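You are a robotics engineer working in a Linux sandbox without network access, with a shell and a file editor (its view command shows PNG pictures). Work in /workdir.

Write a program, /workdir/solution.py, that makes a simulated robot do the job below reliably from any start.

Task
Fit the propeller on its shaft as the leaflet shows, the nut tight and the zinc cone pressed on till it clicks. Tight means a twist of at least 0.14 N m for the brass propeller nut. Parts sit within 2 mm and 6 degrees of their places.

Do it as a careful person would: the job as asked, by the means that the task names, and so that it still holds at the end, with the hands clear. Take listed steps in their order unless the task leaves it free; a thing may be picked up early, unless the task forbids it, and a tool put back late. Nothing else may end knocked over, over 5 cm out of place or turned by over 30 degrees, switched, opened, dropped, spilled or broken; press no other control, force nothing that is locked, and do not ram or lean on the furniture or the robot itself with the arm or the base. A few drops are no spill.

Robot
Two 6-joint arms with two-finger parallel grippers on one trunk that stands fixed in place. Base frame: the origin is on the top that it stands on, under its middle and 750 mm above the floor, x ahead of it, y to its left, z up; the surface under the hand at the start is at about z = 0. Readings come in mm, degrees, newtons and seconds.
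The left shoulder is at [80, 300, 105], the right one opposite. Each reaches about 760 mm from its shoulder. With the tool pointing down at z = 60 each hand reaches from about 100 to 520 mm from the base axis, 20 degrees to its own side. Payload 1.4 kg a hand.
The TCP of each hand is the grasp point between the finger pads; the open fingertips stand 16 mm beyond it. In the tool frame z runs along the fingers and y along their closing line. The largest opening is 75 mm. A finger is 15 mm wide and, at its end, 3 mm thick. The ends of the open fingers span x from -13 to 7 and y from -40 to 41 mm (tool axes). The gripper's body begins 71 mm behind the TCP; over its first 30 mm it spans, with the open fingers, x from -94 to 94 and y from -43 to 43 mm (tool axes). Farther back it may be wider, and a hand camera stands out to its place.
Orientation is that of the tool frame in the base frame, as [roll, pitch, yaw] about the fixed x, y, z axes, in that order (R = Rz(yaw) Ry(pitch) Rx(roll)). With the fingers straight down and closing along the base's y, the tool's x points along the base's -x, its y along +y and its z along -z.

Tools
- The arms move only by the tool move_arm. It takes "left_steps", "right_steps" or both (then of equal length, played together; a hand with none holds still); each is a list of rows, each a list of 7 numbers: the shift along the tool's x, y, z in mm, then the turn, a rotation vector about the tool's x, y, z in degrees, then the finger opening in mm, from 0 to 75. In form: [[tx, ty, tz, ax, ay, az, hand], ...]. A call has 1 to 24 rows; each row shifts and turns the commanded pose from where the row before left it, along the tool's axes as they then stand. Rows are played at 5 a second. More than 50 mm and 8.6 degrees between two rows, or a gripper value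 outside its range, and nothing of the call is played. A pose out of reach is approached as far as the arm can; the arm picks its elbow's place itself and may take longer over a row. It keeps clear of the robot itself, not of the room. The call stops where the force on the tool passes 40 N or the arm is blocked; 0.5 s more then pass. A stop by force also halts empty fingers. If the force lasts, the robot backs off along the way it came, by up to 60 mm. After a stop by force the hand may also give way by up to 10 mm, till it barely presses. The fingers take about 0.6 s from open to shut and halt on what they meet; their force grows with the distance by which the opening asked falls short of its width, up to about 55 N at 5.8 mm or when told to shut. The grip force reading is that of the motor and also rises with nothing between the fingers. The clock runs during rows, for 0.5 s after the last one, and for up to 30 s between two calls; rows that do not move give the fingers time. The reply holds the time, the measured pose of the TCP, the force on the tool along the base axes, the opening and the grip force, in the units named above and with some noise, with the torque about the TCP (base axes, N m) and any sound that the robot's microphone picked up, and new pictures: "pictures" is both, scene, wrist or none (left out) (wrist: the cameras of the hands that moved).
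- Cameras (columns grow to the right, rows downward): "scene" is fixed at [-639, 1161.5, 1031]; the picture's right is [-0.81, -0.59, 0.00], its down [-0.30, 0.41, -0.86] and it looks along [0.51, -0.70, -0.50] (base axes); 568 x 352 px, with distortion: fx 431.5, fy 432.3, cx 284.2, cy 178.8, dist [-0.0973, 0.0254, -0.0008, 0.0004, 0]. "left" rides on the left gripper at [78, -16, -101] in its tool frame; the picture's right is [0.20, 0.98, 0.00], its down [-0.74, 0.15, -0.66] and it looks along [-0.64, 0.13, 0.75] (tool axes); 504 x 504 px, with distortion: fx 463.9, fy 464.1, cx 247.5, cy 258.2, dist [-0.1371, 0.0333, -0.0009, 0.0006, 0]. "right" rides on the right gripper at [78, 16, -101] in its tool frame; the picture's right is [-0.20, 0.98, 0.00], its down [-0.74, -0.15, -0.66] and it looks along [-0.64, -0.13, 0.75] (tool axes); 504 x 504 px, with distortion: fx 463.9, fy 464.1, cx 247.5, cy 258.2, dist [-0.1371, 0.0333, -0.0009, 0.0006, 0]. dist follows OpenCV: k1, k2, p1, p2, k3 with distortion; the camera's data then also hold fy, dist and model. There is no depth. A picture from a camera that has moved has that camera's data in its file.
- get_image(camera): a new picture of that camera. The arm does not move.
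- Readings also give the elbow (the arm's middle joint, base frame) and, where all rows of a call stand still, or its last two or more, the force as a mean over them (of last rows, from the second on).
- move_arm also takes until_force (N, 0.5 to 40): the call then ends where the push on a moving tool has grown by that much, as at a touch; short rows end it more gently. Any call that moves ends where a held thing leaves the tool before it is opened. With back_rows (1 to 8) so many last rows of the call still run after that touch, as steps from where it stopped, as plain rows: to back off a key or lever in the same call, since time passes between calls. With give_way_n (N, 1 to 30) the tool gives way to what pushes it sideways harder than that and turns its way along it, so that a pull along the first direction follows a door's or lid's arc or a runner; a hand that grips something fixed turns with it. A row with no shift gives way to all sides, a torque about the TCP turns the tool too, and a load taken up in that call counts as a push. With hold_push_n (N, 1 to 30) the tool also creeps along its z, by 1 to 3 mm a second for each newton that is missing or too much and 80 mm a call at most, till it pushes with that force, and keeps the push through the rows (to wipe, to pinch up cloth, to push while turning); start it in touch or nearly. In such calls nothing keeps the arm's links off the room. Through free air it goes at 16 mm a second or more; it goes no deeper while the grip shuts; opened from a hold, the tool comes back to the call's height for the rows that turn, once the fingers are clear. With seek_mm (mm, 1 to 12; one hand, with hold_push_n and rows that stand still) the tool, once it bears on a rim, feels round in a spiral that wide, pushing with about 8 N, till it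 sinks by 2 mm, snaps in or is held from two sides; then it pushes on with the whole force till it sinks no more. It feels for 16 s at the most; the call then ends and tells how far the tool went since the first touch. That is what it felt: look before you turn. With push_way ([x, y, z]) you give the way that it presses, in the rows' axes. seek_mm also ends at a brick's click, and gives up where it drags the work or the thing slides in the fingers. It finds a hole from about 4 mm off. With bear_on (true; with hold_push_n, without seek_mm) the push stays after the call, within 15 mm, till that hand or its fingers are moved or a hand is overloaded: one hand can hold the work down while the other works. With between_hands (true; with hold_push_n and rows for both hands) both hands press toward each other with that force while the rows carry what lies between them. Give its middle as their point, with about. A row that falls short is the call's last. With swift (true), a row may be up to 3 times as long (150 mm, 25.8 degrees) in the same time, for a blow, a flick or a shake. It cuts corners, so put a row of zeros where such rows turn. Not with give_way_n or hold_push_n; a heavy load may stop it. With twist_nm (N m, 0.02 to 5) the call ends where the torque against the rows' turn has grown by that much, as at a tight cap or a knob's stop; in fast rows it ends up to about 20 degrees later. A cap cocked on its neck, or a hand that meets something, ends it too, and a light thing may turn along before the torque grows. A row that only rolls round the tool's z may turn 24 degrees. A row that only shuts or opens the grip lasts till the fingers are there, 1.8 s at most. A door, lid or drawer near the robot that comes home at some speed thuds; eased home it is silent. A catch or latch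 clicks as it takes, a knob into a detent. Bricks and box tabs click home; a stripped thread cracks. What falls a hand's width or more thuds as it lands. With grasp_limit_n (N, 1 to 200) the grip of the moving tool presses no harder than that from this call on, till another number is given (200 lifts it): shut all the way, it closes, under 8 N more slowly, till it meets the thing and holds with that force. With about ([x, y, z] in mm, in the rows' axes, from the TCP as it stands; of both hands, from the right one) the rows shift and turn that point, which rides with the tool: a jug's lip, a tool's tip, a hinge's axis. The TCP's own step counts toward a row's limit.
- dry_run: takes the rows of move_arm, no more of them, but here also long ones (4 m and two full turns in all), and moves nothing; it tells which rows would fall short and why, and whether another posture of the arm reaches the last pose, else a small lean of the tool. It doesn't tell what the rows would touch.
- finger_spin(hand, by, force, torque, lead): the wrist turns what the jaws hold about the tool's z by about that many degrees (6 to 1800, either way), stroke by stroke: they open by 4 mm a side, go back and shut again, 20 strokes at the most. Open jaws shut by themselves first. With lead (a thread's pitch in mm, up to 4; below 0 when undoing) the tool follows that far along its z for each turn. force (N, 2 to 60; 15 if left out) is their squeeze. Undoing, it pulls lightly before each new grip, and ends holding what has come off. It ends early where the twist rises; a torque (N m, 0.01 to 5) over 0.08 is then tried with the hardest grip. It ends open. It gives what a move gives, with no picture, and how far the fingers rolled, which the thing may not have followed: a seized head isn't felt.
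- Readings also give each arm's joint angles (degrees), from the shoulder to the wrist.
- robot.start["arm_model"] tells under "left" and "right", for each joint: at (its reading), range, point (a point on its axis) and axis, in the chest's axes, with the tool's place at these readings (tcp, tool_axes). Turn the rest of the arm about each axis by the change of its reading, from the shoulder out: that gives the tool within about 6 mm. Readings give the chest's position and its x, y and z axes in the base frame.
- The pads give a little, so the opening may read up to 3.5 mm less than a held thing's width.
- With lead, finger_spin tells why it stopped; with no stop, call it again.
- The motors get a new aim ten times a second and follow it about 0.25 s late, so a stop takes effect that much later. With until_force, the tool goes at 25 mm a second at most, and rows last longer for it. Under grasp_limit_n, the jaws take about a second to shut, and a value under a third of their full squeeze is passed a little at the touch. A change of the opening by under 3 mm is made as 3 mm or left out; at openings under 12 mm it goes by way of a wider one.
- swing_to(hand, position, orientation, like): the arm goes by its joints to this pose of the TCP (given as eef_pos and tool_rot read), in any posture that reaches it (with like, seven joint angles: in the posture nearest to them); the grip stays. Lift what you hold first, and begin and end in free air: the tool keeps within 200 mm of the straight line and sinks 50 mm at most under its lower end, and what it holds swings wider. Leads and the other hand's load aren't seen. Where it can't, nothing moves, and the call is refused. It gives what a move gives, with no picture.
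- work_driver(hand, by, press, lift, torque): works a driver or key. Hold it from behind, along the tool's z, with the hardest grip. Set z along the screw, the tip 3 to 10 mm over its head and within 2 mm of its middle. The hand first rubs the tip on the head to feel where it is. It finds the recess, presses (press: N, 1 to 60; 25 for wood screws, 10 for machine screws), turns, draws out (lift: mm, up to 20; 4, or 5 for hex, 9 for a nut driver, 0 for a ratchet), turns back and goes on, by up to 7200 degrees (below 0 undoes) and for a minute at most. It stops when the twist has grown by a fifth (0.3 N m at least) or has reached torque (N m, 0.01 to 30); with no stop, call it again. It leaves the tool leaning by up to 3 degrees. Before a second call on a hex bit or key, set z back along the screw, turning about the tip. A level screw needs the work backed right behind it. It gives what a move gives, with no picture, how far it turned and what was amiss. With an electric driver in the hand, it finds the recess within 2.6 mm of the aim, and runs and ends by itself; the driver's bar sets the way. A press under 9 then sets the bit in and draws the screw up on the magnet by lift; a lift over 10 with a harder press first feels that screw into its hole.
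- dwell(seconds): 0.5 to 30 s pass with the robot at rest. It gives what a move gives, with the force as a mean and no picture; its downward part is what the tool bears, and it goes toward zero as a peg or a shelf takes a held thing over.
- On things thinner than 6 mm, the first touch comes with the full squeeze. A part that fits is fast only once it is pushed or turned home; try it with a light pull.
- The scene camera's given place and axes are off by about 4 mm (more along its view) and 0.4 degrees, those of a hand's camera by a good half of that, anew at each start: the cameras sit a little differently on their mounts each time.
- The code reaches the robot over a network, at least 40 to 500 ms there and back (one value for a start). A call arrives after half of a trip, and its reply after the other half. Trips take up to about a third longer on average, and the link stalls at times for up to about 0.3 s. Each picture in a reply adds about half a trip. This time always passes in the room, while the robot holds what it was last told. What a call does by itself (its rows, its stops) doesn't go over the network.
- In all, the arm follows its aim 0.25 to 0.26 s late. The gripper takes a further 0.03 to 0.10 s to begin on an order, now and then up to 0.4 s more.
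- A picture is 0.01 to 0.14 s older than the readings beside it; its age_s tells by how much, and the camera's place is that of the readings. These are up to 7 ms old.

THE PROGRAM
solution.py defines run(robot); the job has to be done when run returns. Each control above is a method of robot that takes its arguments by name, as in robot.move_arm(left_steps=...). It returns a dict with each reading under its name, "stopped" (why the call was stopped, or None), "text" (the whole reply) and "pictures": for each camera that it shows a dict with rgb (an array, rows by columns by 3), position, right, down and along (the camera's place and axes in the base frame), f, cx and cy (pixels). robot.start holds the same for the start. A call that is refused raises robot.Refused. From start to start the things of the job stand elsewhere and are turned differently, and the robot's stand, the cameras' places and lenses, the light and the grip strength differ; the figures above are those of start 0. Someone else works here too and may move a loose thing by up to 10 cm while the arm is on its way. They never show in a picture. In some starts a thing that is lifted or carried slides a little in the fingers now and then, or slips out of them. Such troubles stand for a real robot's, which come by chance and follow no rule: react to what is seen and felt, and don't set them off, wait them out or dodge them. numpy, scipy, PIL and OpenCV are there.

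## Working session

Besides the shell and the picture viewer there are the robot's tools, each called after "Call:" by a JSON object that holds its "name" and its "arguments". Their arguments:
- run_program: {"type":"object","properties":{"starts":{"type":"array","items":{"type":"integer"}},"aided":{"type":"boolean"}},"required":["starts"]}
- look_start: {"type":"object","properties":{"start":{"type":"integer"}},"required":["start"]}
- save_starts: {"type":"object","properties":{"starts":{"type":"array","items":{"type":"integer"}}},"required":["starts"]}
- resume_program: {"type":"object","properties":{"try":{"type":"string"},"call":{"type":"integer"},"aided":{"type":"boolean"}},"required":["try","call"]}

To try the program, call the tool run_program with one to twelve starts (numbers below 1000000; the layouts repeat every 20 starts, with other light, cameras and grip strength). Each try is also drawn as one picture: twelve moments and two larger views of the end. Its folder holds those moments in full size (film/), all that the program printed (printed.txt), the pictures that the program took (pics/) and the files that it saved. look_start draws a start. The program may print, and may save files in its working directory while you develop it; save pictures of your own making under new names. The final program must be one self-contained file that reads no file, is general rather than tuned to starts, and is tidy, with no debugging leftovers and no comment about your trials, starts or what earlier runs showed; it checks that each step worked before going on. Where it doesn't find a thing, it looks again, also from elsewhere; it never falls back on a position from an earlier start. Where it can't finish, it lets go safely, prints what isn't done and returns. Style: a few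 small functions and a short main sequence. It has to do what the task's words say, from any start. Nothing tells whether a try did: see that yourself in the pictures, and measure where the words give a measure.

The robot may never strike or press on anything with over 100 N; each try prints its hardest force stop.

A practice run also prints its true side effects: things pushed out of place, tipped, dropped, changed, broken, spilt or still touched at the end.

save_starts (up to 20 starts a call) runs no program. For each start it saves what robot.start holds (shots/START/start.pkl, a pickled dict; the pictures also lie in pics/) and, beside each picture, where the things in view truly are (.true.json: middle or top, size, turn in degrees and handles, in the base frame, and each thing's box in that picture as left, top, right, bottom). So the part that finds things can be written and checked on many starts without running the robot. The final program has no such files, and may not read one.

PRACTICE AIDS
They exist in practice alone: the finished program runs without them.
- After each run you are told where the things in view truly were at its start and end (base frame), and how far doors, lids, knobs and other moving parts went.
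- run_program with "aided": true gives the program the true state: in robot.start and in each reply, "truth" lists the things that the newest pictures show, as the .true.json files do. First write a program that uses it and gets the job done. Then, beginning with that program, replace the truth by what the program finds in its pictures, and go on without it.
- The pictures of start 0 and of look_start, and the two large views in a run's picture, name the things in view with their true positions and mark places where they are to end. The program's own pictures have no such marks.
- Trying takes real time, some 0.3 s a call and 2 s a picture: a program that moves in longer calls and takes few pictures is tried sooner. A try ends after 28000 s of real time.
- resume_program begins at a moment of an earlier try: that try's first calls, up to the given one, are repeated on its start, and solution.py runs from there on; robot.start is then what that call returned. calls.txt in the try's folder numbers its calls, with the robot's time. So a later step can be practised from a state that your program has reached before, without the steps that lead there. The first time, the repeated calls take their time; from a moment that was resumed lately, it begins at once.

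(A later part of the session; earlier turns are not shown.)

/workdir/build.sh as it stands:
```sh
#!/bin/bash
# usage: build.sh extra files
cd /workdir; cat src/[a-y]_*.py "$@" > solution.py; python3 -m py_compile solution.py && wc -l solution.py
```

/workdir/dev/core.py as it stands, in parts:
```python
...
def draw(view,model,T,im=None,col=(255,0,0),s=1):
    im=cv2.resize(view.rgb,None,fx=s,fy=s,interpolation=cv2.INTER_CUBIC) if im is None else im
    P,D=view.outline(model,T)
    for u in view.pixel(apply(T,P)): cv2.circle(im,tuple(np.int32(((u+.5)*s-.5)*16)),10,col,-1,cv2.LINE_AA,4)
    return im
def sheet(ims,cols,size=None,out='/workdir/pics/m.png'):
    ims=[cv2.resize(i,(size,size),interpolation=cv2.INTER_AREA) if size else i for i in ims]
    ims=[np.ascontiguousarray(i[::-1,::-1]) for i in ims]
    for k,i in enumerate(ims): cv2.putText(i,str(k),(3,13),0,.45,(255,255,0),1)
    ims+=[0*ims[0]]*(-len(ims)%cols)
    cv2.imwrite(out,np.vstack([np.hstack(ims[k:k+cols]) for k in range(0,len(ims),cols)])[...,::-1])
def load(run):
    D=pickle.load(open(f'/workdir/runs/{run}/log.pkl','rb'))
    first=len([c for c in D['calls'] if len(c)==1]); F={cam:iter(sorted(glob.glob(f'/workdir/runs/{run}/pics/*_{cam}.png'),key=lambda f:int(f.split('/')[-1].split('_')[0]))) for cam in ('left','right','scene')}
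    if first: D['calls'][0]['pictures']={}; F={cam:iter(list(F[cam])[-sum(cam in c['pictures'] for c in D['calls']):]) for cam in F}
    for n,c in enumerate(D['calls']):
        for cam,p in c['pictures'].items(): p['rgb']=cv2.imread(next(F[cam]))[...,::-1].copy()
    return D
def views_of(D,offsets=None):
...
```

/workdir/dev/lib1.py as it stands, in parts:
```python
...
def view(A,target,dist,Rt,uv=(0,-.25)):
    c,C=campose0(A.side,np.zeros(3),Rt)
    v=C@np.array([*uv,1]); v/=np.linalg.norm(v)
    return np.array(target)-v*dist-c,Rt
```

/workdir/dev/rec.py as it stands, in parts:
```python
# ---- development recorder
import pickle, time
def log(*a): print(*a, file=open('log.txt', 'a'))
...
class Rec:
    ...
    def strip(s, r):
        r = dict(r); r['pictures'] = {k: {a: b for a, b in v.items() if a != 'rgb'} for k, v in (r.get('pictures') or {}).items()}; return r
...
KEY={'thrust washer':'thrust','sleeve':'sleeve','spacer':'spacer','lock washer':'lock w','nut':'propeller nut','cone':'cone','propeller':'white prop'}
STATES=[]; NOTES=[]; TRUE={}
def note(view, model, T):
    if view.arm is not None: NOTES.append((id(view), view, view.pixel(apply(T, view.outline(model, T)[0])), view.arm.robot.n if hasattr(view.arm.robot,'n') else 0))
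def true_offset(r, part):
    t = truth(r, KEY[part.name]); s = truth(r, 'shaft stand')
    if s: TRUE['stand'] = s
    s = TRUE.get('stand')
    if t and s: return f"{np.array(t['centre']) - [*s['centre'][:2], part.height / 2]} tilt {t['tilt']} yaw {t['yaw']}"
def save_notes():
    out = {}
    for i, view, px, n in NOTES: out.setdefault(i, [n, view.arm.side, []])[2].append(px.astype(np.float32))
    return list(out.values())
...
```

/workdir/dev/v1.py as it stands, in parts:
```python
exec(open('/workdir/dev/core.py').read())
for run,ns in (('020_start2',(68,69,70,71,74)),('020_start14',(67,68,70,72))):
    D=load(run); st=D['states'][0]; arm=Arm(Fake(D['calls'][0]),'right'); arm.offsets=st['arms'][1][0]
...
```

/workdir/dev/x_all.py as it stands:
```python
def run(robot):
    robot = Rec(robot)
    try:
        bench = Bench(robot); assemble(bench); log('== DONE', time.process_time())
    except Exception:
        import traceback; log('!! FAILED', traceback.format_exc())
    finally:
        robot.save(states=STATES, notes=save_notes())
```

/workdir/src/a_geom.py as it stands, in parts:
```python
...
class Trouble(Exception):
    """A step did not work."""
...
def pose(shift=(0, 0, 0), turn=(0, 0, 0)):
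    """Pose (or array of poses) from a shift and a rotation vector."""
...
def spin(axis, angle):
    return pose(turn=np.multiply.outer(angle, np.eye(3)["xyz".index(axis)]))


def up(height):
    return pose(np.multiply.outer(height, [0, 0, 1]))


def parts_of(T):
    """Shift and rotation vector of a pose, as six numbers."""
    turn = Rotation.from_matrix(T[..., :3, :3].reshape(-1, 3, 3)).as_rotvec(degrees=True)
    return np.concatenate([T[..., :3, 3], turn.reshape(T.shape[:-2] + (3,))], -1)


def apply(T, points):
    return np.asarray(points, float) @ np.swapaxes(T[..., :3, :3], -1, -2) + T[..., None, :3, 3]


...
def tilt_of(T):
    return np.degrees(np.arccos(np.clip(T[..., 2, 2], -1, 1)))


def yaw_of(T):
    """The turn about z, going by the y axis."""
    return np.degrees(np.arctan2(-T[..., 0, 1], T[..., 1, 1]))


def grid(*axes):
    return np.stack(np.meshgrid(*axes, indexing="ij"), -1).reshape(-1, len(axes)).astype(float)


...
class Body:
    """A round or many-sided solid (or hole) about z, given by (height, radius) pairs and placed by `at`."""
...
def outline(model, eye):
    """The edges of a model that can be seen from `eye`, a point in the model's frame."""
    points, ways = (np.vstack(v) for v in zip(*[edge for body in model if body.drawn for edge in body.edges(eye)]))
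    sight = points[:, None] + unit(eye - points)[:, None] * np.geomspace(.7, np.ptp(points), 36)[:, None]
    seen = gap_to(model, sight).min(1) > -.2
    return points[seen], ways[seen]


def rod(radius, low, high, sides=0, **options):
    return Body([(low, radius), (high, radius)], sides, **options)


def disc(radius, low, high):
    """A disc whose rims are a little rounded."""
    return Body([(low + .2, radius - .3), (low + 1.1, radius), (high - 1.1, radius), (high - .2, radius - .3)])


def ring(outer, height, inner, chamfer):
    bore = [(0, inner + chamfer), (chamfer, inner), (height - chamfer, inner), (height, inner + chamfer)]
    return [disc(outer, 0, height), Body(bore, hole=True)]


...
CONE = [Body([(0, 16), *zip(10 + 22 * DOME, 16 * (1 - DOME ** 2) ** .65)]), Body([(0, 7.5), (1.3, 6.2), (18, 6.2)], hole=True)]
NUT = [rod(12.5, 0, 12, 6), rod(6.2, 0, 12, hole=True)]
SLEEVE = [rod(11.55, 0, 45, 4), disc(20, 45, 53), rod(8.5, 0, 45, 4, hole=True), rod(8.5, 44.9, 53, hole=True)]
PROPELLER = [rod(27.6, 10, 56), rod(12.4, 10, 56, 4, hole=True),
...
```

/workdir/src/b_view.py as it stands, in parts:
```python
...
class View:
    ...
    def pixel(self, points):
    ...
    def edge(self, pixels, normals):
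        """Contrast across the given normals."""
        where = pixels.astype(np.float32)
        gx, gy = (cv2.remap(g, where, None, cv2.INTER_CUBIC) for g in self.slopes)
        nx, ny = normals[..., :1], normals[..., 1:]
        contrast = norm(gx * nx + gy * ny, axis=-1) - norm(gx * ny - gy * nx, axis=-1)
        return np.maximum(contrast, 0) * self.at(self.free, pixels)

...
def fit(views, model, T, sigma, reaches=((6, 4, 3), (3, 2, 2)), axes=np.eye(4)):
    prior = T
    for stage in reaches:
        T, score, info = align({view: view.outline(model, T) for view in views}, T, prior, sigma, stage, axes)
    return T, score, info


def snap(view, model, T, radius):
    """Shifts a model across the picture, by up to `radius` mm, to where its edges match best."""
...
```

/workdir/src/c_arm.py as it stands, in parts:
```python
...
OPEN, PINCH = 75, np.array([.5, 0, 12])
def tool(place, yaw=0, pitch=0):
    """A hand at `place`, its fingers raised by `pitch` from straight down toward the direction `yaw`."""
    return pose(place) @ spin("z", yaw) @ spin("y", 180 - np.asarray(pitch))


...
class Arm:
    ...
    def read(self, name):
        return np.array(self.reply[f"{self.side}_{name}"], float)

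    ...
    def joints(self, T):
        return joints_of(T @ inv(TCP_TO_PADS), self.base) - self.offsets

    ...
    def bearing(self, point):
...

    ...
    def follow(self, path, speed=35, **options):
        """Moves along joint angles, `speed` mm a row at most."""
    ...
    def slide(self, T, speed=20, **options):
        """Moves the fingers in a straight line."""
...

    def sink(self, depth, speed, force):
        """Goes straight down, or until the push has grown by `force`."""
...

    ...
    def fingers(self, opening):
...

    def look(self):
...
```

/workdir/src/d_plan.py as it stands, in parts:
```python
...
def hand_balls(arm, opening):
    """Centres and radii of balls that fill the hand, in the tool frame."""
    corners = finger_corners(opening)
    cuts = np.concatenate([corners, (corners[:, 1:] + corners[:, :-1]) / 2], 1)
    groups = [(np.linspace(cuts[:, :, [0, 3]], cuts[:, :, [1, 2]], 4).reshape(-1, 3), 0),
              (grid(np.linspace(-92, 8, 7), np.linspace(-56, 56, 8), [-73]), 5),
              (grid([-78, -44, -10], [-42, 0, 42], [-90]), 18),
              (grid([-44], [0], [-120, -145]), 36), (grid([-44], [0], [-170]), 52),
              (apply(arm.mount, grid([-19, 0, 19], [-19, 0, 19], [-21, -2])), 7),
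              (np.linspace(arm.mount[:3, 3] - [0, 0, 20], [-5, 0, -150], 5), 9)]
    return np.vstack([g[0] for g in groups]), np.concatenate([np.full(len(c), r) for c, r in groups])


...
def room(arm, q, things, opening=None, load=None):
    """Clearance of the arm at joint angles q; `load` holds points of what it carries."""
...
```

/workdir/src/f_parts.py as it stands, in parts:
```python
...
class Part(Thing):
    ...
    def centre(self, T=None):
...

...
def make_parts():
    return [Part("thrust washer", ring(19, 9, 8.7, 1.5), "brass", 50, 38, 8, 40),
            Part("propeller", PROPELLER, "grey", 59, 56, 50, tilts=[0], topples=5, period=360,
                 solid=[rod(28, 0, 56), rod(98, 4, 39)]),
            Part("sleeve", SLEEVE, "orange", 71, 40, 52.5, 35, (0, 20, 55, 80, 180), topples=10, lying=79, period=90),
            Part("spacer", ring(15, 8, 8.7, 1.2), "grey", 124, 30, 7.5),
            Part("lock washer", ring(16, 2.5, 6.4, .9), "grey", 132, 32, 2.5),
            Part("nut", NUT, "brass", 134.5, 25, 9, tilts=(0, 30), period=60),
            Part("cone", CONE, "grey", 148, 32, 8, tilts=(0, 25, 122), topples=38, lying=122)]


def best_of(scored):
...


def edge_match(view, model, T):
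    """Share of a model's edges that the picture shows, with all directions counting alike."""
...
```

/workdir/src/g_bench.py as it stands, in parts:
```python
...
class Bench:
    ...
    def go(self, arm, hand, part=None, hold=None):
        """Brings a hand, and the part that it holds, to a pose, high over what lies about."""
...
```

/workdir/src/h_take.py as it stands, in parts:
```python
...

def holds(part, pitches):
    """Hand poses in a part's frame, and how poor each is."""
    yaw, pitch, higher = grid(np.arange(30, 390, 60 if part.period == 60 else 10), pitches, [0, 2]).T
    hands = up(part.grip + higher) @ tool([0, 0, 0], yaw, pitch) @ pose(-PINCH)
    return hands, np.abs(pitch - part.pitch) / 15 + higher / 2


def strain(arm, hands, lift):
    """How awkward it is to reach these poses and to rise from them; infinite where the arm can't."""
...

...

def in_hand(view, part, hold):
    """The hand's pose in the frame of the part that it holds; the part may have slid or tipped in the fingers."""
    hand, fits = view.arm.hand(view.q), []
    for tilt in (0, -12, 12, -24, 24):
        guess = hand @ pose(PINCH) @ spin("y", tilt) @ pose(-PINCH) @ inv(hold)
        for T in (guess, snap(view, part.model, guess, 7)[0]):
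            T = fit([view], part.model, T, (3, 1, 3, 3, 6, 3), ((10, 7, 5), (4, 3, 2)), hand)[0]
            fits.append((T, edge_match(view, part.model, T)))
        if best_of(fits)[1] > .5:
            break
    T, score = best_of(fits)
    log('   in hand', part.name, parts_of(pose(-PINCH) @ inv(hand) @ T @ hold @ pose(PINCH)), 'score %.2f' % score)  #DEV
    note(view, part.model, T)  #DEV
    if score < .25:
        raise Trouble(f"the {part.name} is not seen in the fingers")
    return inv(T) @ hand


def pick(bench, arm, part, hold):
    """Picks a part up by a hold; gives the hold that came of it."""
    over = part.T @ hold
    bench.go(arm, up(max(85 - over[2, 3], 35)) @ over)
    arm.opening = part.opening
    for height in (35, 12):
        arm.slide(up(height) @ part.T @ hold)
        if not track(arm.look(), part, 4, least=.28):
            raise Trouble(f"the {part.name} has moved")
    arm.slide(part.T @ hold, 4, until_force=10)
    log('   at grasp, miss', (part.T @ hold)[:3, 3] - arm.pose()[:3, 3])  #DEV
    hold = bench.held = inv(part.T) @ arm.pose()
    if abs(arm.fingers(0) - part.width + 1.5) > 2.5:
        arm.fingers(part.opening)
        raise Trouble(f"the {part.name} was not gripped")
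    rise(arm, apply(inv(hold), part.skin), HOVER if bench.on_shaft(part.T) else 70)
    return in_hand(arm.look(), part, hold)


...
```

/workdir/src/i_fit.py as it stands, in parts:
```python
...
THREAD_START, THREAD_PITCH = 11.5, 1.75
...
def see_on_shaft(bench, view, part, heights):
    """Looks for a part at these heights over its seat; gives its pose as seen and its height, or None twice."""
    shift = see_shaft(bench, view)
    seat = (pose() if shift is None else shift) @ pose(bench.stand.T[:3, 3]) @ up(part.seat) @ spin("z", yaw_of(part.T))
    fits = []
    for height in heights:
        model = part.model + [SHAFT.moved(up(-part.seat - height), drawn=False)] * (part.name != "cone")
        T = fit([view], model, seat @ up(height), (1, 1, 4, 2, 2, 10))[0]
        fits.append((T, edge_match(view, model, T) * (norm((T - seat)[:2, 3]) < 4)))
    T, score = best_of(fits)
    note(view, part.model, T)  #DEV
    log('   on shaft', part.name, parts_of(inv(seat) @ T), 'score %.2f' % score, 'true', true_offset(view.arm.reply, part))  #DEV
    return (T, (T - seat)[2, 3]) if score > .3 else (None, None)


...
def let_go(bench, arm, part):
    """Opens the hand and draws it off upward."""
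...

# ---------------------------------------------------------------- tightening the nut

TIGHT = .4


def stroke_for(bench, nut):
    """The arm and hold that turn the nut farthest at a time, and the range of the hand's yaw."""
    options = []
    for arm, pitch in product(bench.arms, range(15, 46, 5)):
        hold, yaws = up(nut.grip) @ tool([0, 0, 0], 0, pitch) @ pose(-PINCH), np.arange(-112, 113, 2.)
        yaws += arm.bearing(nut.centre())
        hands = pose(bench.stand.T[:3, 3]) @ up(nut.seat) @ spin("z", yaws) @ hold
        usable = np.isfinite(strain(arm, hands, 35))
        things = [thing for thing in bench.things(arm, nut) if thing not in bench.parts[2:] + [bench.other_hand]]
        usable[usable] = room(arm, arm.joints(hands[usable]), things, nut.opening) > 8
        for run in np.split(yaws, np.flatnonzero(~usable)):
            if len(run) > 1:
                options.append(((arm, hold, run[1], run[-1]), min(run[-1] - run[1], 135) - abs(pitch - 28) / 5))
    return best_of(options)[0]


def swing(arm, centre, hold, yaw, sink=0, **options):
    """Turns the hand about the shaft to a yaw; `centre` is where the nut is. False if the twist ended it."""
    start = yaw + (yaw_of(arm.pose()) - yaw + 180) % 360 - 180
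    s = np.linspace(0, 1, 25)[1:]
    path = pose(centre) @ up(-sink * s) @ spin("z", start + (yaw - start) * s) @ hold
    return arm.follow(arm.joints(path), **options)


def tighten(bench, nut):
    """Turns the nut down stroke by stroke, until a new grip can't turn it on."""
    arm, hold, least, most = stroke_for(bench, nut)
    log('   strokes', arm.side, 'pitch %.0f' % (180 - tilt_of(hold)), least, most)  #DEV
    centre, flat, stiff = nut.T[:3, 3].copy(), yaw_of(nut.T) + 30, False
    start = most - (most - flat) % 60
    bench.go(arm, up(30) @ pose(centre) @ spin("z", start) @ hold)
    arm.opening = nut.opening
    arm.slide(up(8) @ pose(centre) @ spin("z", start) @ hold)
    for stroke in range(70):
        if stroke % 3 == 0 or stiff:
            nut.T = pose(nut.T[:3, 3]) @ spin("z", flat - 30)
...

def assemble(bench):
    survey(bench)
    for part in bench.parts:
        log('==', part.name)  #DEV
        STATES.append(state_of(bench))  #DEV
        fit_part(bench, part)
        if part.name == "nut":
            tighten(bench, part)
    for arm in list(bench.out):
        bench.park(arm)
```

View /workdir/pics/m.png

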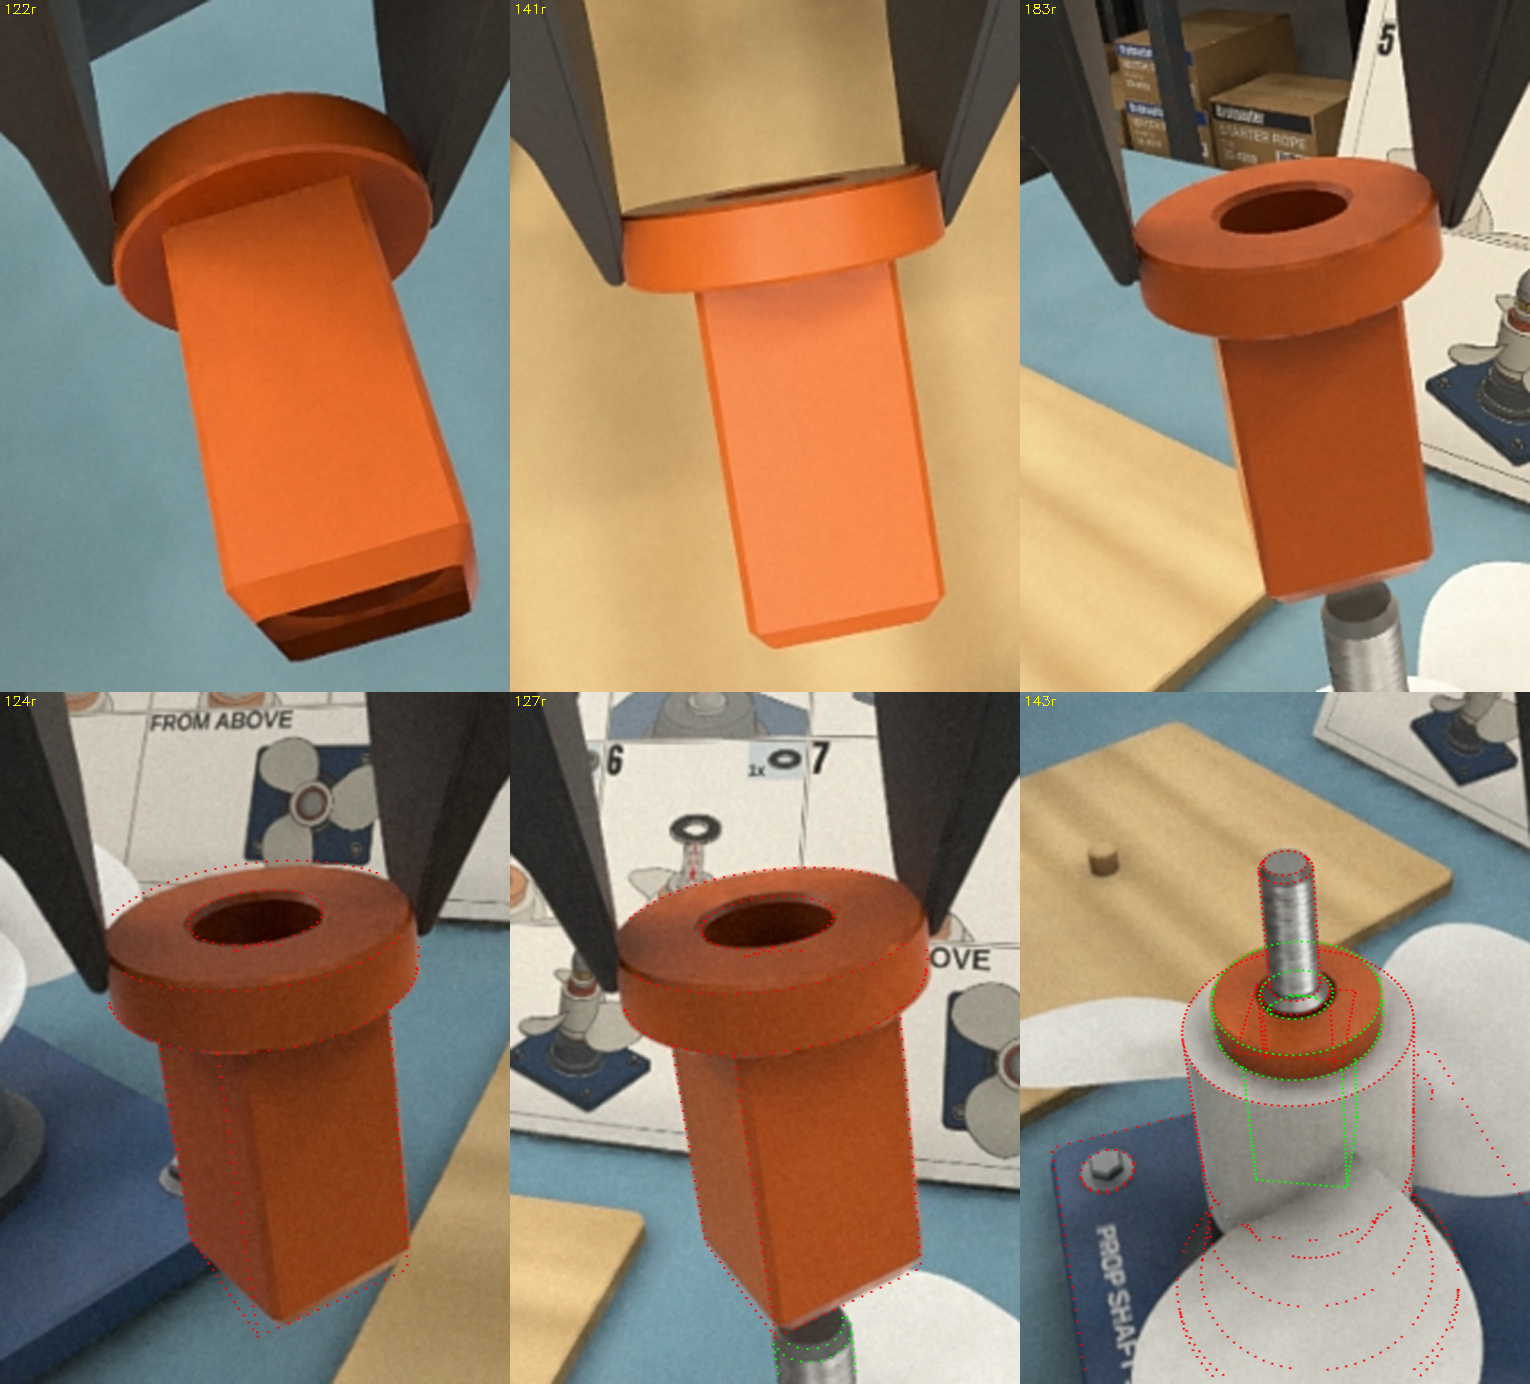

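```bash
cd /workdir && python3 - <<'E'
import re
s=open('dev/rec.py').read()
s=s.replace("NOTES.append((id(view), view, view.pixel(apply(T, view.outline(model, T)[0])), view.arm.robot.n if hasattr(view.arm.robot,'n') else 0))",
"NOTES.append((id(view), view, view.pixel(apply(T, view.outline(model, T)[0])), view.arm.robot.n if hasattr(view.arm.robot,'n') else 0)); POSES.append((NOTES[-1][3], view.arm.side, sys._getframe(1).f_code.co_name, getattr(sys._getframe(1).f_locals.get('part'), 'name', ''), T.copy()))")
s=s.replace("STATES=[]; NOTES=[];","STATES=[]; NOTES=[]; POSES=[];").replace("import pickle, time","import pickle, time, sys")
open('dev/rec.py','w').write(s)
s=open('dev/x_all.py').read().replace("notes=save_notes()","notes=save_notes(), poses=POSES")
open('dev/x_all.py','w').write(s)
E
cat > dev/v2.py <<'E'
exec(open('/workdir/dev/core.py').read())
log=lambda *a:None; note=lambda *a:None
cases=[]
for run,ns in (('020_start2',(115,118,120,124,127,129)),('020_start14',(122,141,145,147,180,183,185))):
    D=load(run); st=D['states'][0]; arms,views=views_of(D,{'left':st['arms'][0][0],'right':st['arms'][1][0]})
    for v in views:
        if v.n in ns:
            t=[t for t in v.reply['truth'] if 'sleeve' in t['name']]
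            if v.n==ns[0]: print(t)
            cases.append((run,v,t[0]))
def sleeve(a=12,hc=3.5,ic=2,R=20,zf=45,rb=8.5,cb=1,top=53):
    return [Body([(0,a-ic),(hc,a),(zf,a)],4), disc(R,zf,top), rod(a-ic-.3,0,2,4,hole=True), Body([(0,rb),(top-cb,rb),(top,rb+cb)],hole=True)]
# initial poses: search
part=make_parts()[2]; Ts=[]
m=sleeve()
for run,v,t in cases:
    hand=v.arm.hand(v.q); best=[]
    if v.reply['right_gripper_width']<45:
        for tilt in range(20,110,10):
            for yaw in (0,22,45,67):
                hold=spin('z',yaw)@up(51)@tool([0,0,0],0,tilt)@pose(-PINCH)
                T=snap(v,m,hand@inv(hold),6)[0]
                T=fit([v],m,T,(3,1,3,3,6,8),((10,7,5),(4,3,2),(2,2)),hand)[0]; best.append((T,edge_match(v,m,T)))
    else:
        for yaw in (0,22,45,67):
            T=snap(v,m,pose(np.array(t['centre'])-[0,0,26.5],[0,0,yaw]),10)[0]; T=fit([v],m,T,(6,6,6,3,3,12))[0]; best.append((T,edge_match(v,m,T)))
    T,s=best_of(best); Ts.append(T); print(run,v.n,'%.2f'%s,'tilt %.1f'%tilt_of(T),t['tilt'],part.centre(T)-t['centre'],parts_of(inv(hand)@T@up(49))[:3])
p=dict(a=12,hc=3.5,ic=2,R=20,zf=45,rb=8.5,cb=1,top=53)
def score(p):
    m=sleeve(**p); out=[]
    for (run,v,t),T in zip(cases,Ts):
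        out.append(fit([v],m,T,(3,3,3,5,5,5),((3,2,2),))[1])
    return np.mean(out)
cur=score(p); print(cur)
for step in (.5,.25,.12):
    for k in ('a','hc','ic','zf','rb','cb','top'):
        for sg in (1,-1):
            while True:
                q=dict(p); q[k]+=sg*step
                if q[k]<=0.05: break
                s=score(q)
                if s>cur+.001: p,cur=q,s
                else: break
    print(p,cur)
m=sleeve(**p); ims=[]
for (run,v,t),T in zip(cases,Ts):
    T=fit([v],m,T,(3,3,3,5,5,5),((3,2,2),(2,2)))[0]; print(v.n,'%.2f'%edge_match(v,m,T),'tilt %.1f'%tilt_of(T),t['tilt'],part.centre(T)-t['centre'],parts_of(inv(v.arm.hand(v.q))@T@up(49))[:3])
    ims.append(draw(v,m,T,s=2)[:600,280:700])
pickle.dump([(r,v.n,T) for (r,v,t),T in zip(cases,Ts)],open('/workdir/dev/sleeves.pkl','wb'))
sheet([ims[k] for k in (3,6,7,8)],4)
E
time python3 dev/v2.py
```

```text
[{'name': 'orange drive sleeve', 'centre': [150.0, -169.0, 36.0], 'size': [40.0, 40.0, 53.0], 'yaw': 59.0, 'tilt': 0, 'foot_top_z': [9.0, 62.0]}]
[{'name': 'orange drive sleeve', 'centre': [500.0, -396.0, 83.0], 'size': [40.0, 40.0, 53.0], 'yaw': 152.0, 'tilt': 79, 'foot_top_z': [58.0, 108.0]}]
020_start2 115 0.67 tilt 0.8 0 [ 2.73 -5.7  -0.62] [-64.24 -16.07  82.01]
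020_start2 118 0.65 tilt 0.2 0 [-1.15 -3.81 -0.07] [24.14  3.71 44.06]
020_start2 120 0.56 tilt 0.9 0 [-0.65 -3.34  0.43] [ 9.88  1.1  24.76]
020_start2 124 0.45 tilt 0.9 0 [ 2.35 -2.69 -0.54] [ 2.96  0.01 16.56]
020_start2 127 0.48 tilt 1.4 3 [ 8.36 -4.79  1.72] [ 3.66  0.11 16.24]
020_start2 129 0.50 tilt 0.5 2 [ 7.21 -4.55  0.97] [ 3.65  0.21 16.19]
020_start14 122 0.38 tilt 64.2 79 [ 2.43 -8.62 -4.97] [-1.22  1.44 12.24]
020_start14 141 0.46 tilt 78.2 78 [-3.29 -3.91 -4.51] [ 2.68 -0.24 15.11]
020_start14 145 0.46 tilt 1.6 2 [ 5.94 -5.23 -1.97] [ 3.03 -0.16 14.8 ]
020_start14 147 0.42 tilt 9.0 9 [ 6.21 -6.91 -2.22] [ 3.12 -0.24 14.53]
020_start14 180 0.53 tilt 1.3 2 [ 3.63 -8.04  0.47] [ 1.37 -0.13 17.65]
020_start14 183 0.56 tilt 3.0 3 [ 6.53 -6.48 -0.96] [-0.63 -0.7  20.5 ]
020_start14 185 0.55 tilt 2.3 2 [ 4.12 -8.94  0.85] [ 1.25 -0.35 17.82]
0.5444606318554907
{'a': 11.5, 'hc': 3.0, 'ic': 2, 'R': 20, 'zf': 44.0, 'rb': 8.5, 'cb': 1, 'top': 53.5} 0.651111711630548
{'a': 11.5, 'hc': 3.0, 'ic': 2, 'R': 20, 'zf': 44.25, 'rb': 8.5, 'cb': 1, 'top': 53.5} 0.6626776084952379
{'a': 11.5, 'hc': 3.0, 'ic': 2.24, 'R': 20, 'zf': 44.25, 'rb': 8.38, 'cb': 1.12, 'top': 53.5} 0.6732656665556487
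115 0.79 tilt 0.9 0 [ 2.35 -5.63 -0.95] [-64.13 -15.98  82.33]
118 0.69 tilt 1.1 0 [-0.03 -3.67 -1.19] [23.5   3.54 45.89]
120 0.69 tilt 0.6 0 [ 0.46 -3.03 -0.47] [ 9.03  0.9  26.46]
124 0.69 tilt 0.5 0 [ 2.81 -2.55 -1.11] [ 2.51 -0.14 17.56]
127 0.72 tilt 2.8 3 [ 8.41 -4.96  1.38] [ 3.36 -0.16 16.86]
129 0.71 tilt 1.8 2 [ 7.27 -4.76  0.61] [ 3.4  -0.13 16.8 ]
122 0.33 tilt 64.2 79 [ 2.82 -8.18 -5.37] [-1.35  1.94 12.76]
141 0.41 tilt 78.2 78 [-2.8  -3.84 -3.73] [ 3.06  0.25 14.48]
145 0.43 tilt 3.6 2 [ 4.65 -5.99 -1.49] [ 3.09  0.23 14.05]
147 0.40 tilt 11.5 9 [ 5.83 -6.64 -2.41] [ 2.67  0.16 15.43]
180 0.79 tilt 2.0 2 [ 4.21 -8.13 -0.09] [ 1.44 -0.34 18.31]
183 0.75 tilt 3.0 3 [ 5.21 -7.55 -0.74] [ 0.66 -0.49 19.43]
185 0.79 tilt 2.2 2 [ 4.13 -8.9   0.39] [ 1.51 -0.34 18.19]
real	0m20.512s
user	0m18.831s
sys	0m2.011s
```

View /workdir/pics/m.png

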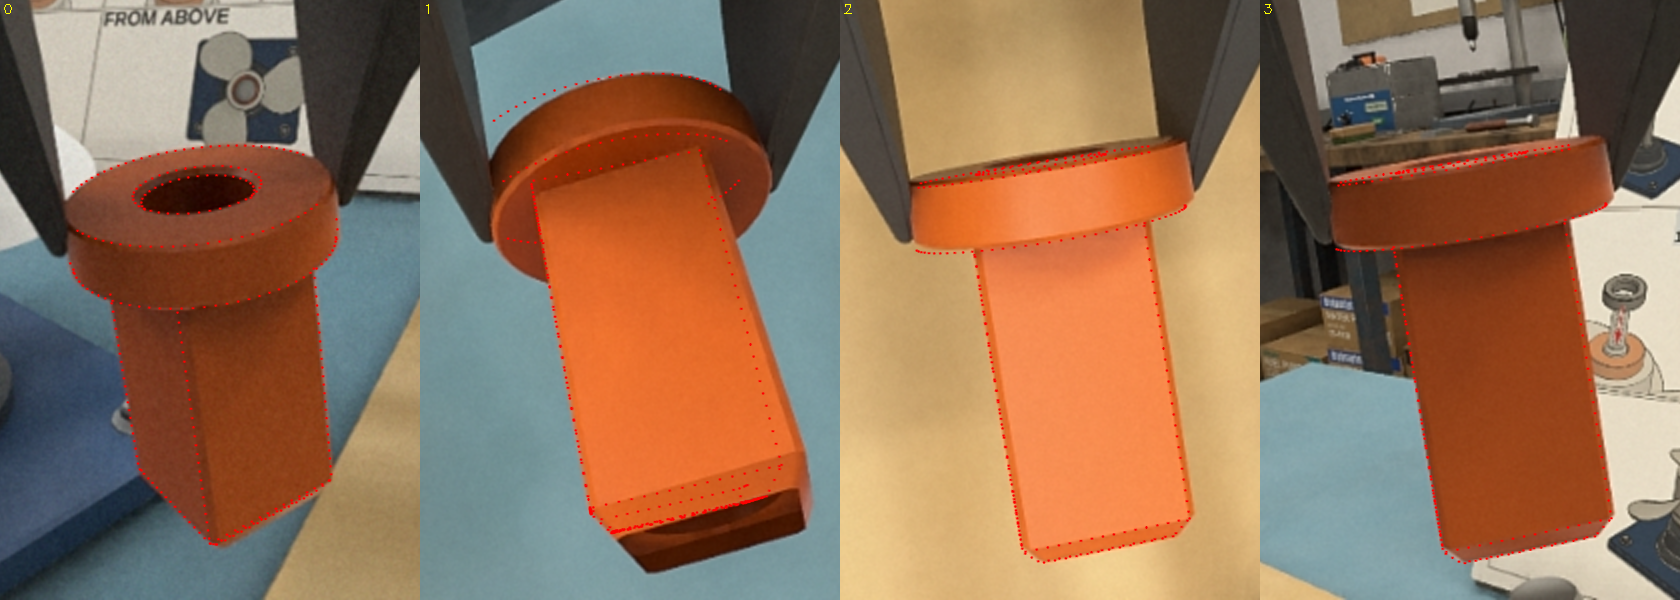

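```bash
cd /workdir && cat > dev/ed.py <<'E'
def sub(f, *pairs):
    f = '/workdir/src/' + f; s = open(f).read()
    for a, b in zip(pairs[::2], pairs[1::2]):
        assert s.count(a) == 1, (f, s.count(a), a)
        s = s.replace(a, b)
    open(f, 'w').write(s)
def redef(f, name, text):
    import re
    f = '/workdir/src/' + f; s = open(f).read()
    m = re.search(r'^( *)def %s\(.*?(?=\n\n\n|\n\n\1def |\n\Z|\n\n\1@)' % name, s, re.S | re.M); assert m, name
    open(f, 'w').write(s[:m.start()] + text.strip('\n') + s[m.end():])
E
python3 - <<'E'
exec(open('/workdir/dev/ed.py').read())
sub('a_geom.py','SLEEVE = [rod(11.55, 0, 45, 4), disc(20, 45, 53), rod(8.5, 0, 45, 4, hole=True), rod(8.5, 44.9, 53, hole=True)]',
'''SLEEVE = [Body([(0, 9.4), (3, 11.6), (44.5, 11.6)], 4), disc(20, 44.2, 53.1), rod(9.1, 0, 2, 4, hole=True),
          Body([(0, 8.4), (52, 8.4), (53.1, 9.5)], hole=True)]''',
'NUT = [rod(12.5, 0, 12, 6)','NUT = [rod(12.65, 0, 12, 6)')
sub('f_parts.py','ring(19, 9, 8.7, 1.5)','ring(19.25, 9, 8.8, 1.5)','ring(15, 8, 8.7, 1.2)','ring(15.2, 8, 8.8, 1.2)','71, 40, 52.5, 35','71, 40, 50.5, 35')
sub('d_plan.py','''(grid(np.linspace(-92, 8, 7), np.linspace(-56, 56, 8), [-73]), 5),''','''(grid(np.linspace(-92, 8, 6), np.linspace(-56, 56, 6), [-70]), 6),
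              (grid(np.linspace(-92, 8, 15), [0], [-65]), 5),''')
redef('h_take.py','holds','''
def holds(part, pitches):
    """Hand poses in a part's frame, and how poor each is. A part on a flat top may need the fingers' lower edge."""
    yaw, pitch, higher = grid(np.arange(30, 390, 60 if part.period == 60 else 10), pitches, [0, 2, 4]).T
    ahead = pose(np.outer(np.where(higher > 3, 4 * (pitch > 15), 0), [1, 0, 0]))
    hands = up(part.grip + higher) @ spin("z", yaw) @ ahead @ tool([0, 0, 0], 0, pitch) @ pose(-PINCH)
    return hands, np.abs(pitch - part.pitch) / 15 + higher / 2
''')
sub('h_take.py','''    arm.slide(part.T @ hold, 4, until_force=10)
''','''    arm.slide(part.T @ hold, 4, until_force=10)
    if part.height < 6 and (hold @ pose(PINCH))[2, 3] > part.grip + 1:
        arm.sink(4, 1, 3)
''')
redef('h_take.py','in_hand','''
def in_hand(view, part, hold):
    """The hand's pose in the frame of the part that it holds; the part may have slid or tipped in the fingers."""
    hand, fits = view.arm.hand(view.q), []
    for tilt in (0, -8, 8, -16, 16, -28, 28):
        guess = hand @ pose(PINCH) @ spin("y", tilt) @ pose(-PINCH) @ inv(hold)
        for T in (guess, snap(view, part.model, guess, 7)[0]):
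            T = fit([view], part.model, T, (3, 1, 3, 3, 6, 6), ((10, 7, 5), (5, 3), (3, 2, 2)), hand)[0]
            fits.append((T, edge_match(view, part.model, T) - .03 * (tilt != 0)))
        if best_of(fits)[1] > .55:
            break
    T, score = best_of(fits)
    log('   in hand', part.name, parts_of(pose(-PINCH) @ inv(hand) @ T @ hold @ pose(PINCH)), 'score %.2f' % score)  #DEV
    note(view, part.model, T)  #DEV
    if score < .25:
        raise Trouble(f"the {part.name} is not seen in the fingers")
    return inv(T) @ hand
''')
s=open('/workdir/src/i_fit.py').read()
a=s.index('# ---------------------------------------------------------------- tightening the nut'); b=s.index('def assemble')
s=s[:a]+'''# ---------------------------------------------------------------- tightening the nut

TIGHT, WIDE = .4, 54


def stroke_for(bench, nut):
    """The arm and hold that turn the nut farthest at a time, and the range of the hand's yaw."""
    options = []
    for arm, pitch in product(bench.arms, range(15, 46, 5)):
        hold, yaws = up(nut.grip + 1) @ tool([0, 0, 0], 0, pitch) @ pose(-PINCH), np.arange(-112, 113, 2.)
        yaws += arm.bearing(nut.centre())
        hands = pose(bench.stand.T[:3, 3]) @ up(nut.seat) @ spin("z", yaws) @ hold
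        usable = np.isfinite(strain(arm, hands, 35))
        things = [thing for thing in bench.things(arm, nut) if thing not in bench.parts[2:] + [bench.other_hand]]
        usable[usable] = room(arm, arm.joints(hands[usable]), things, WIDE) > 8
        for run in np.split(yaws, np.flatnonzero(~usable)):
            if len(run) > 1:
                span = run[-1] - run[1]
                stroke = 120 if span >= 122 else 60
                middle = np.clip(arm.bearing(nut.centre()), run[1] + stroke / 2, run[-1] - stroke / 2)
                merit = min(span, stroke + 10) - abs(pitch - 28) / 3 - abs(middle - arm.bearing(nut.centre())) / 4
                options.append(((arm, hold, middle - stroke / 2, middle + stroke / 2), merit))
    return best_of(options)[0]


def swing(arm, centre, yaw, sink, **options):
    """Turns the hand about the upright through `centre` to a yaw. False if the twist ended it."""
    s = np.linspace(0, 1, 25)[1:]
    turn = (yaw - yaw_of(arm.pose()) + 180) % 360 - 180
    return arm.follow(arm.joints(pose(centre) @ up(-sink * s) @ spin("z", turn * s) @ pose(-centre) @ arm.pose()), **options)


def see_nut(bench, arm, nut):
    """Updates the nut's height and turn; gives its foot as it is seen from the hand."""
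    for _ in range(2):
        view = arm.look()
        T, height = see_on_shaft(bench, view, nut, nut.T[2, 3] - nut.seat + np.array([0, 2, -2]), (0, 20, -20))
        if T is not None:
            nut.T = pose(bench.stand.T[:3, 3]) @ up(nut.seat + height) @ spin("z", yaw_of(T))
            return T[:3, 3]
        arm.slide(up(6) @ arm.pose())
    raise Trouble("the nut is not seen on the shaft")


def tighten(bench, nut):
    """Turns the nut down stroke by stroke, until a new grip can't turn it on."""
    arm, hold, least, most = stroke_for(bench, nut)
    log('   strokes', arm.side, 'pitch %.0f' % (180 - tilt_of(hold)), least, most)  #DEV
    foot, stiff, doubt = nut.T[:3, 3], False, True
    bench.go(arm, up(30) @ pose(foot) @ spin("z", most) @ hold)
    arm.opening = WIDE
    arm.slide(up(5) @ pose(foot) @ spin("z", most) @ hold)
    for stroke in range(80):
        if doubt or stiff or stroke % 4 == 0:
            foot = see_nut(bench, arm, nut)
        start = most + 4 - (most + 4 - yaw_of(nut.T) - 30) % 60
        start -= 60 * (start - least > 130)
        swing(arm, foot, start, 0) if abs((yaw_of(arm.pose()) - start + 180) % 360 - 180) > 10 else None
        arm.slide(pose(foot) @ spin("z", start) @ hold, 5)
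        doubt = abs(arm.fingers(0) - nut.width + 1) > 1.8
        gripped = yaw_of(arm.pose())
        free = doubt or swing(arm, foot, least if start - least > 30 else start - 30, 1, twist_nm=TIGHT)
        turned = (gripped - yaw_of(arm.pose()) + 90) % 360 - 90
        log('   stroke', stroke, 'w', arm.read('gripper_width'), 'turned %.0f' % turned, 'M', arm.read('ft_torque') * 100, 'F', arm.read('contact_force'), 'true', true_offset(arm.reply, nut))  #DEV
        sunk = min(THREAD_PITCH * turned / 360, max(nut.T[2, 3] - nut.seat, 0))
        foot, nut.T = foot - [0, 0, sunk], up(-sunk) @ pose(nut.T[:3, 3]) @ spin("z", yaw_of(arm.pose()) - 30)
        arm.fingers(WIDE)
        if stiff and not free and turned < 25:
            break
        stiff = not free
        swing(arm, foot, most + 4 - (most + 4 - yaw_of(nut.T) - 30) % 60, 0)
    else:
        raise Trouble("the nut did not come tight")
    if nut.T[2, 3] > nut.seat + 2.2:
        raise Trouble("the nut jammed before it was down")
    nut.T[2, 3], nut.fitted = nut.seat, True
    let_go(bench, arm, nut)


'''+s[b:]
open('/workdir/src/i_fit.py','w').write(s)
E
grep -n "def see_on_shaft" -A16 src/i_fit.py | head -3
```

```text
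20:def see_on_shaft(bench, view, part, heights):
21-    """Looks for a part at these heights over its seat; gives its pose as seen and its height, or None twice."""
22-    shift = see_shaft(bench, view)
```

```bash
cd /workdir && python3 - <<'E'
exec(open('/workdir/dev/ed.py').read())
redef('i_fit.py','swing','''
def by_flats(nut, foot, hold, most):
    """The hand's pose at the nut's flats, turned back as far as it may be."""
    return pose(foot) @ spin("z", most + 4 - (most + 4 - yaw_of(nut.T) - 30) % 60) @ hold


def swing(arm, foot, yaw):
    """Turns the gripped nut clockwise, bearing on it lightly. Gives the angle, and whether the twist ended it."""
    s, start = np.linspace(0, 1, 25)[1:], yaw_of(arm.pose())
    turn = spin("z", ((yaw - start + 180) % 360 - 180) * s)
    free = arm.follow(arm.joints(pose(foot) @ up(-s) @ turn @ pose(-foot) @ arm.pose()), twist_nm=TIGHT)
    return (start - yaw_of(arm.pose()) + 180) % 360 - 180, not free
''')
redef('i_fit.py','tighten','''
def tighten(bench, nut):
    """Turns the nut down stroke by stroke, until it has twice withstood the full twist on its seat."""
    arm, hold, least, most = stroke_for(bench, nut)
    log('   strokes', arm.side, 'pitch %.0f' % (180 - tilt_of(hold)), least, most)  #DEV
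    foot, stops, doubt = nut.T[:3, 3], 0, True
    bench.go(arm, up(30) @ by_flats(nut, foot, hold, most))
    arm.opening = WIDE
    for stroke in range(80):
        arm.slide(by_flats(nut, foot, hold, most))
        if doubt or stroke % 4 == 0:
            foot = see_nut(bench, arm, nut)
        if stops >= 2 and nut.T[2, 3] < nut.seat + 2:
            nut.T[2, 3], nut.fitted = nut.seat, True
            return let_go(bench, arm, nut)
        if stops > 4:
            raise Trouble("the nut jammed before it was down")
        arm.slide(by_flats(nut, foot, hold, most), 5)
        doubt = abs(arm.fingers(0) - nut.width + 1) > 1.8
        if not doubt:
            turned, doubt = swing(arm, foot, least)
            log('   stroke', stroke, 'w', arm.read('gripper_width'), 'turned %.0f' % turned, doubt, 'M', arm.read('ft_torque') * 100, 'F', arm.read('contact_force'), 'true', true_offset(arm.reply, nut))  #DEV
            stops = stops + doubt if doubt or turned < 45 else 0
            sunk = up(-min(THREAD_PITCH * turned / 360, max(nut.T[2, 3] - nut.seat, 0)))
            foot, nut.T = apply(sunk, [foot])[0], sunk @ pose(nut.T[:3, 3]) @ spin("z", yaw_of(arm.pose()) - 30)
        else: log('   not flats', arm.read('gripper_width'))  #DEV
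        arm.fingers(WIDE)
    raise Trouble("the nut did not come tight")
''')
sub('i_fit.py','def see_on_shaft(bench, view, part, heights):','def see_on_shaft(bench, view, part, heights, turns=(0,)):',
'    for height in heights:\n','    for height, turn in product(heights, turns):\n','T = fit([view], model, seat @ up(height), (1, 1, 4, 2, 2, 10))[0]','T = fit([view], model, seat @ up(height) @ spin("z", turn), (1, 1, 4, 2, 2, 10))[0]')
E
./build.sh dev/rec.py dev/x_all.py
```

```text
1458 solution.py
```

Call:
{"name": "run_program", "arguments": {"starts": [2,14,9], "aided": true}}

```text
start 2: the program ran to its end; ended at 806 s after 443 calls; force stops 0; side effects: none; picture: runs/021_start2/film.png
truly, at the start (base frame, mm): propeller shaft stand middle [203.0, -18.0, 80.0], turned -112.0 degrees; brass thrust washer middle [284.0, -173.0, 14.0], turned 11.0 degrees; white propeller middle [270.0, 219.0, 37.0], turned -90.0 degrees; orange drive sleeve middle [150.0, -169.0, 36.0], turned 59.0 degrees; steel spacer middle [254.0, -271.0, 13.0], turned 158.0 degrees; dark lock washer middle [232.0, -202.0, 18.0], turned -90.0 degrees; brass propeller nut middle [283.0, -353.0, 15.0], turned -128.0 degrees; zinc nose cone middle [319.0, -278.0, 25.0], turned -48.0 degrees; hardware board middle [262.0, -272.0, 11.0], turned -90.0 degrees; propeller board middle [266.0, 228.0, 11.0], turned -90.0 degrees; propeller leaflet middle [533.0, 62.0, 133.0], turned -92.0 degrees
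truly, at the end (base frame, mm): propeller shaft stand middle [203.0, -18.0, 80.0], turned -112.0 degrees; white propeller middle [192.0, -20.0, 87.0], turned -139.0 degrees; orange drive sleeve middle [203.0, -19.0, 98.0], turned 131.0 degrees; steel spacer middle [203.0, -18.0, 128.0], turned -132.0 degrees; dark lock washer middle [202.0, -19.0, 133.0], turned -32.0 degrees; brass propeller nut middle [203.0, -18.0, 141.0], turned -58.0 degrees; zinc nose cone middle [203.0, -18.0, 164.0], turned 13.0 degrees; hardware board middle [262.0, -271.0, 11.0], turned -90.0 degrees; propeller board middle [265.0, 228.0, 11.0], turned -90.0 degrees; used spark plug middle [210.0, -695.0, 45.0], turned -180.0 degrees; used spark plug middle [174.0, -695.0, 45.0], turned -180.0 degrees; spark plug block middle [174.0, -695.0, 15.0], turned -180.0 degrees; propeller leaflet middle [533.0, 62.0, 133.0], turned -92.0 degrees

start 14: the program ran to its end; ended at 851 s after 440 calls; force stops 0; side effects: none; picture: runs/021_start14/film.png
truly, at the start (base frame, mm): propeller shaft stand middle [300.0, -37.0, 80.0], turned -83.0 degrees; brass thrust washer middle [349.0, -188.0, 14.0], turned 5.0 degrees; white propeller middle [319.0, 216.0, 37.0], turned -90.0 degrees; orange drive sleeve middle [503.0, -396.0, 16.0], turned 159.0 degrees; steel spacer middle [442.0, -155.0, 10.0], turned -52.0 degrees; dark lock washer middle [285.0, -205.0, 18.0], turned -90.0 degrees; brass propeller nut middle [451.0, -290.0, 12.0], turned 147.0 degrees; zinc nose cone middle [301.0, -391.0, 25.0], turned 149.0 degrees; hardware board middle [315.0, -275.0, 11.0], turned -90.0 degrees; propeller board middle [315.0, 225.0, 11.0], turned -90.0 degrees; propeller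 leaflet middle [589.0, -28.0, 133.0], turned -90.0 degrees; used spark plug middle [260.0, -695.0, 45.0], turned -180.0 degrees; used spark plug middle [224.0, -695.0, 45.0], turned -180.0 degrees; spark plug block middle [224.0, -695.0, 15.0], turned -180.0 degrees
truly, at the end (base frame, mm): propeller shaft stand middle [300.0, -37.0, 80.0], turned -83.0 degrees; white propeller middle [290.0, -39.0, 87.0], turned -130.0 degrees; orange drive sleeve middle [300.0, -37.0, 97.0], turned -130.0 degrees; steel spacer middle [301.0, -37.0, 128.0], turned -45.0 degrees; dark lock washer middle [301.0, -37.0, 133.0], turned -68.0 degrees; brass propeller nut middle [300.0, -37.0, 140.0], turned -91.0 degrees; zinc nose cone middle [300.0, -37.0, 164.0], turned -152.0 degrees; hardware board middle [315.0, -276.0, 11.0], turned -90.0 degrees; propeller board middle [315.0, 225.0, 11.0], turned -90.0 degrees; used spark plug middle [260.0, -695.0, 45.0], turned -180.0 degrees; spark plug block middle [224.0, -695.0, 15.0], turned -180.0 degrees
truly, parts that move: plug tester hood turns from 0 (shut) to 100 (open) degrees: -0 at the start, -0 to -0 on the way, -0 at the end
thrust washer: stopped in row 5 (right hand): the held thing left the tool; the commanded pose is now the measured one
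sleeve: the shaft is not seen

start 9: the program ran to its end; ended at 936 s after 509 calls; force stops 0; side effects: none; picture: runs/021_start9/film.png
truly, at the start (base frame, mm): propeller shaft stand middle [173.0, -76.0, 80.0], turned -79.0 degrees; brass thrust washer middle [365.0, -406.0, 14.0], turned -141.0 degrees; white propeller middle [280.0, 164.0, 37.0], turned -91.0 degrees; orange drive sleeve middle [399.0, -326.0, 36.0], turned 104.0 degrees; steel spacer middle [332.0, -338.0, 13.0], turned 23.0 degrees; dark lock washer middle [242.0, -257.0, 18.0], turned -91.0 degrees; brass propeller nut middle [390.0, -204.0, 13.0], turned -41.0 degrees; zinc nose cone middle [309.0, -485.0, 14.0], turned -61.0 degrees; hardware board middle [271.0, -327.0, 11.0], turned -91.0 degrees; propeller board middle [276.0, 173.0, 11.0], turned -91.0 degrees; propeller leaflet middle [535.0, -75.0, 133.0], turned -90.0 degrees
truly, at the end (base frame, mm): propeller shaft stand middle [173.0, -76.0, 80.0], turned -79.0 degrees; white propeller middle [162.0, -78.0, 87.0], turned -138.0 degrees; orange drive sleeve middle [173.0, -76.0, 98.0], turned 132.0 degrees; steel spacer middle [172.0, -76.0, 128.0], turned 96.0 degrees; dark lock washer middle [172.0, -76.0, 133.0], turned -65.0 degrees; brass propeller nut middle [173.0, -76.0, 140.0], turned 134.0 degrees; zinc nose cone middle [173.0, -76.0, 164.0], turned -122.0 degrees; hardware board middle [271.0, -327.0, 11.0], turned -91.0 degrees; propeller board middle [276.0, 173.0, 11.0], turned -91.0 degrees; used spark plug middle [210.0, -745.0, 45.0], turned -180.0 degrees; used spark plug middle [174.0, -745.0, 45.0], turned -180.0 degrees; spark plug block middle [174.0, -745.0, 15.0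], turned -180.0 degrees; propeller leaflet middle [535.0, -75.0, 133.0], turned -90.0 degrees
truly, parts that move: plug tester hood turns from 0 (shut) to 100 (open) degrees: -0 at the start, -0 to -0 on the way, -0 at the end; spark plug tester test key slides from 0 (shut) to 2 (open) mm: -0 at the start, -0 to -0 on the way, -0 at the end
cone: the cone has moved
cone: the cone has moved
cone: the cone has moved
```

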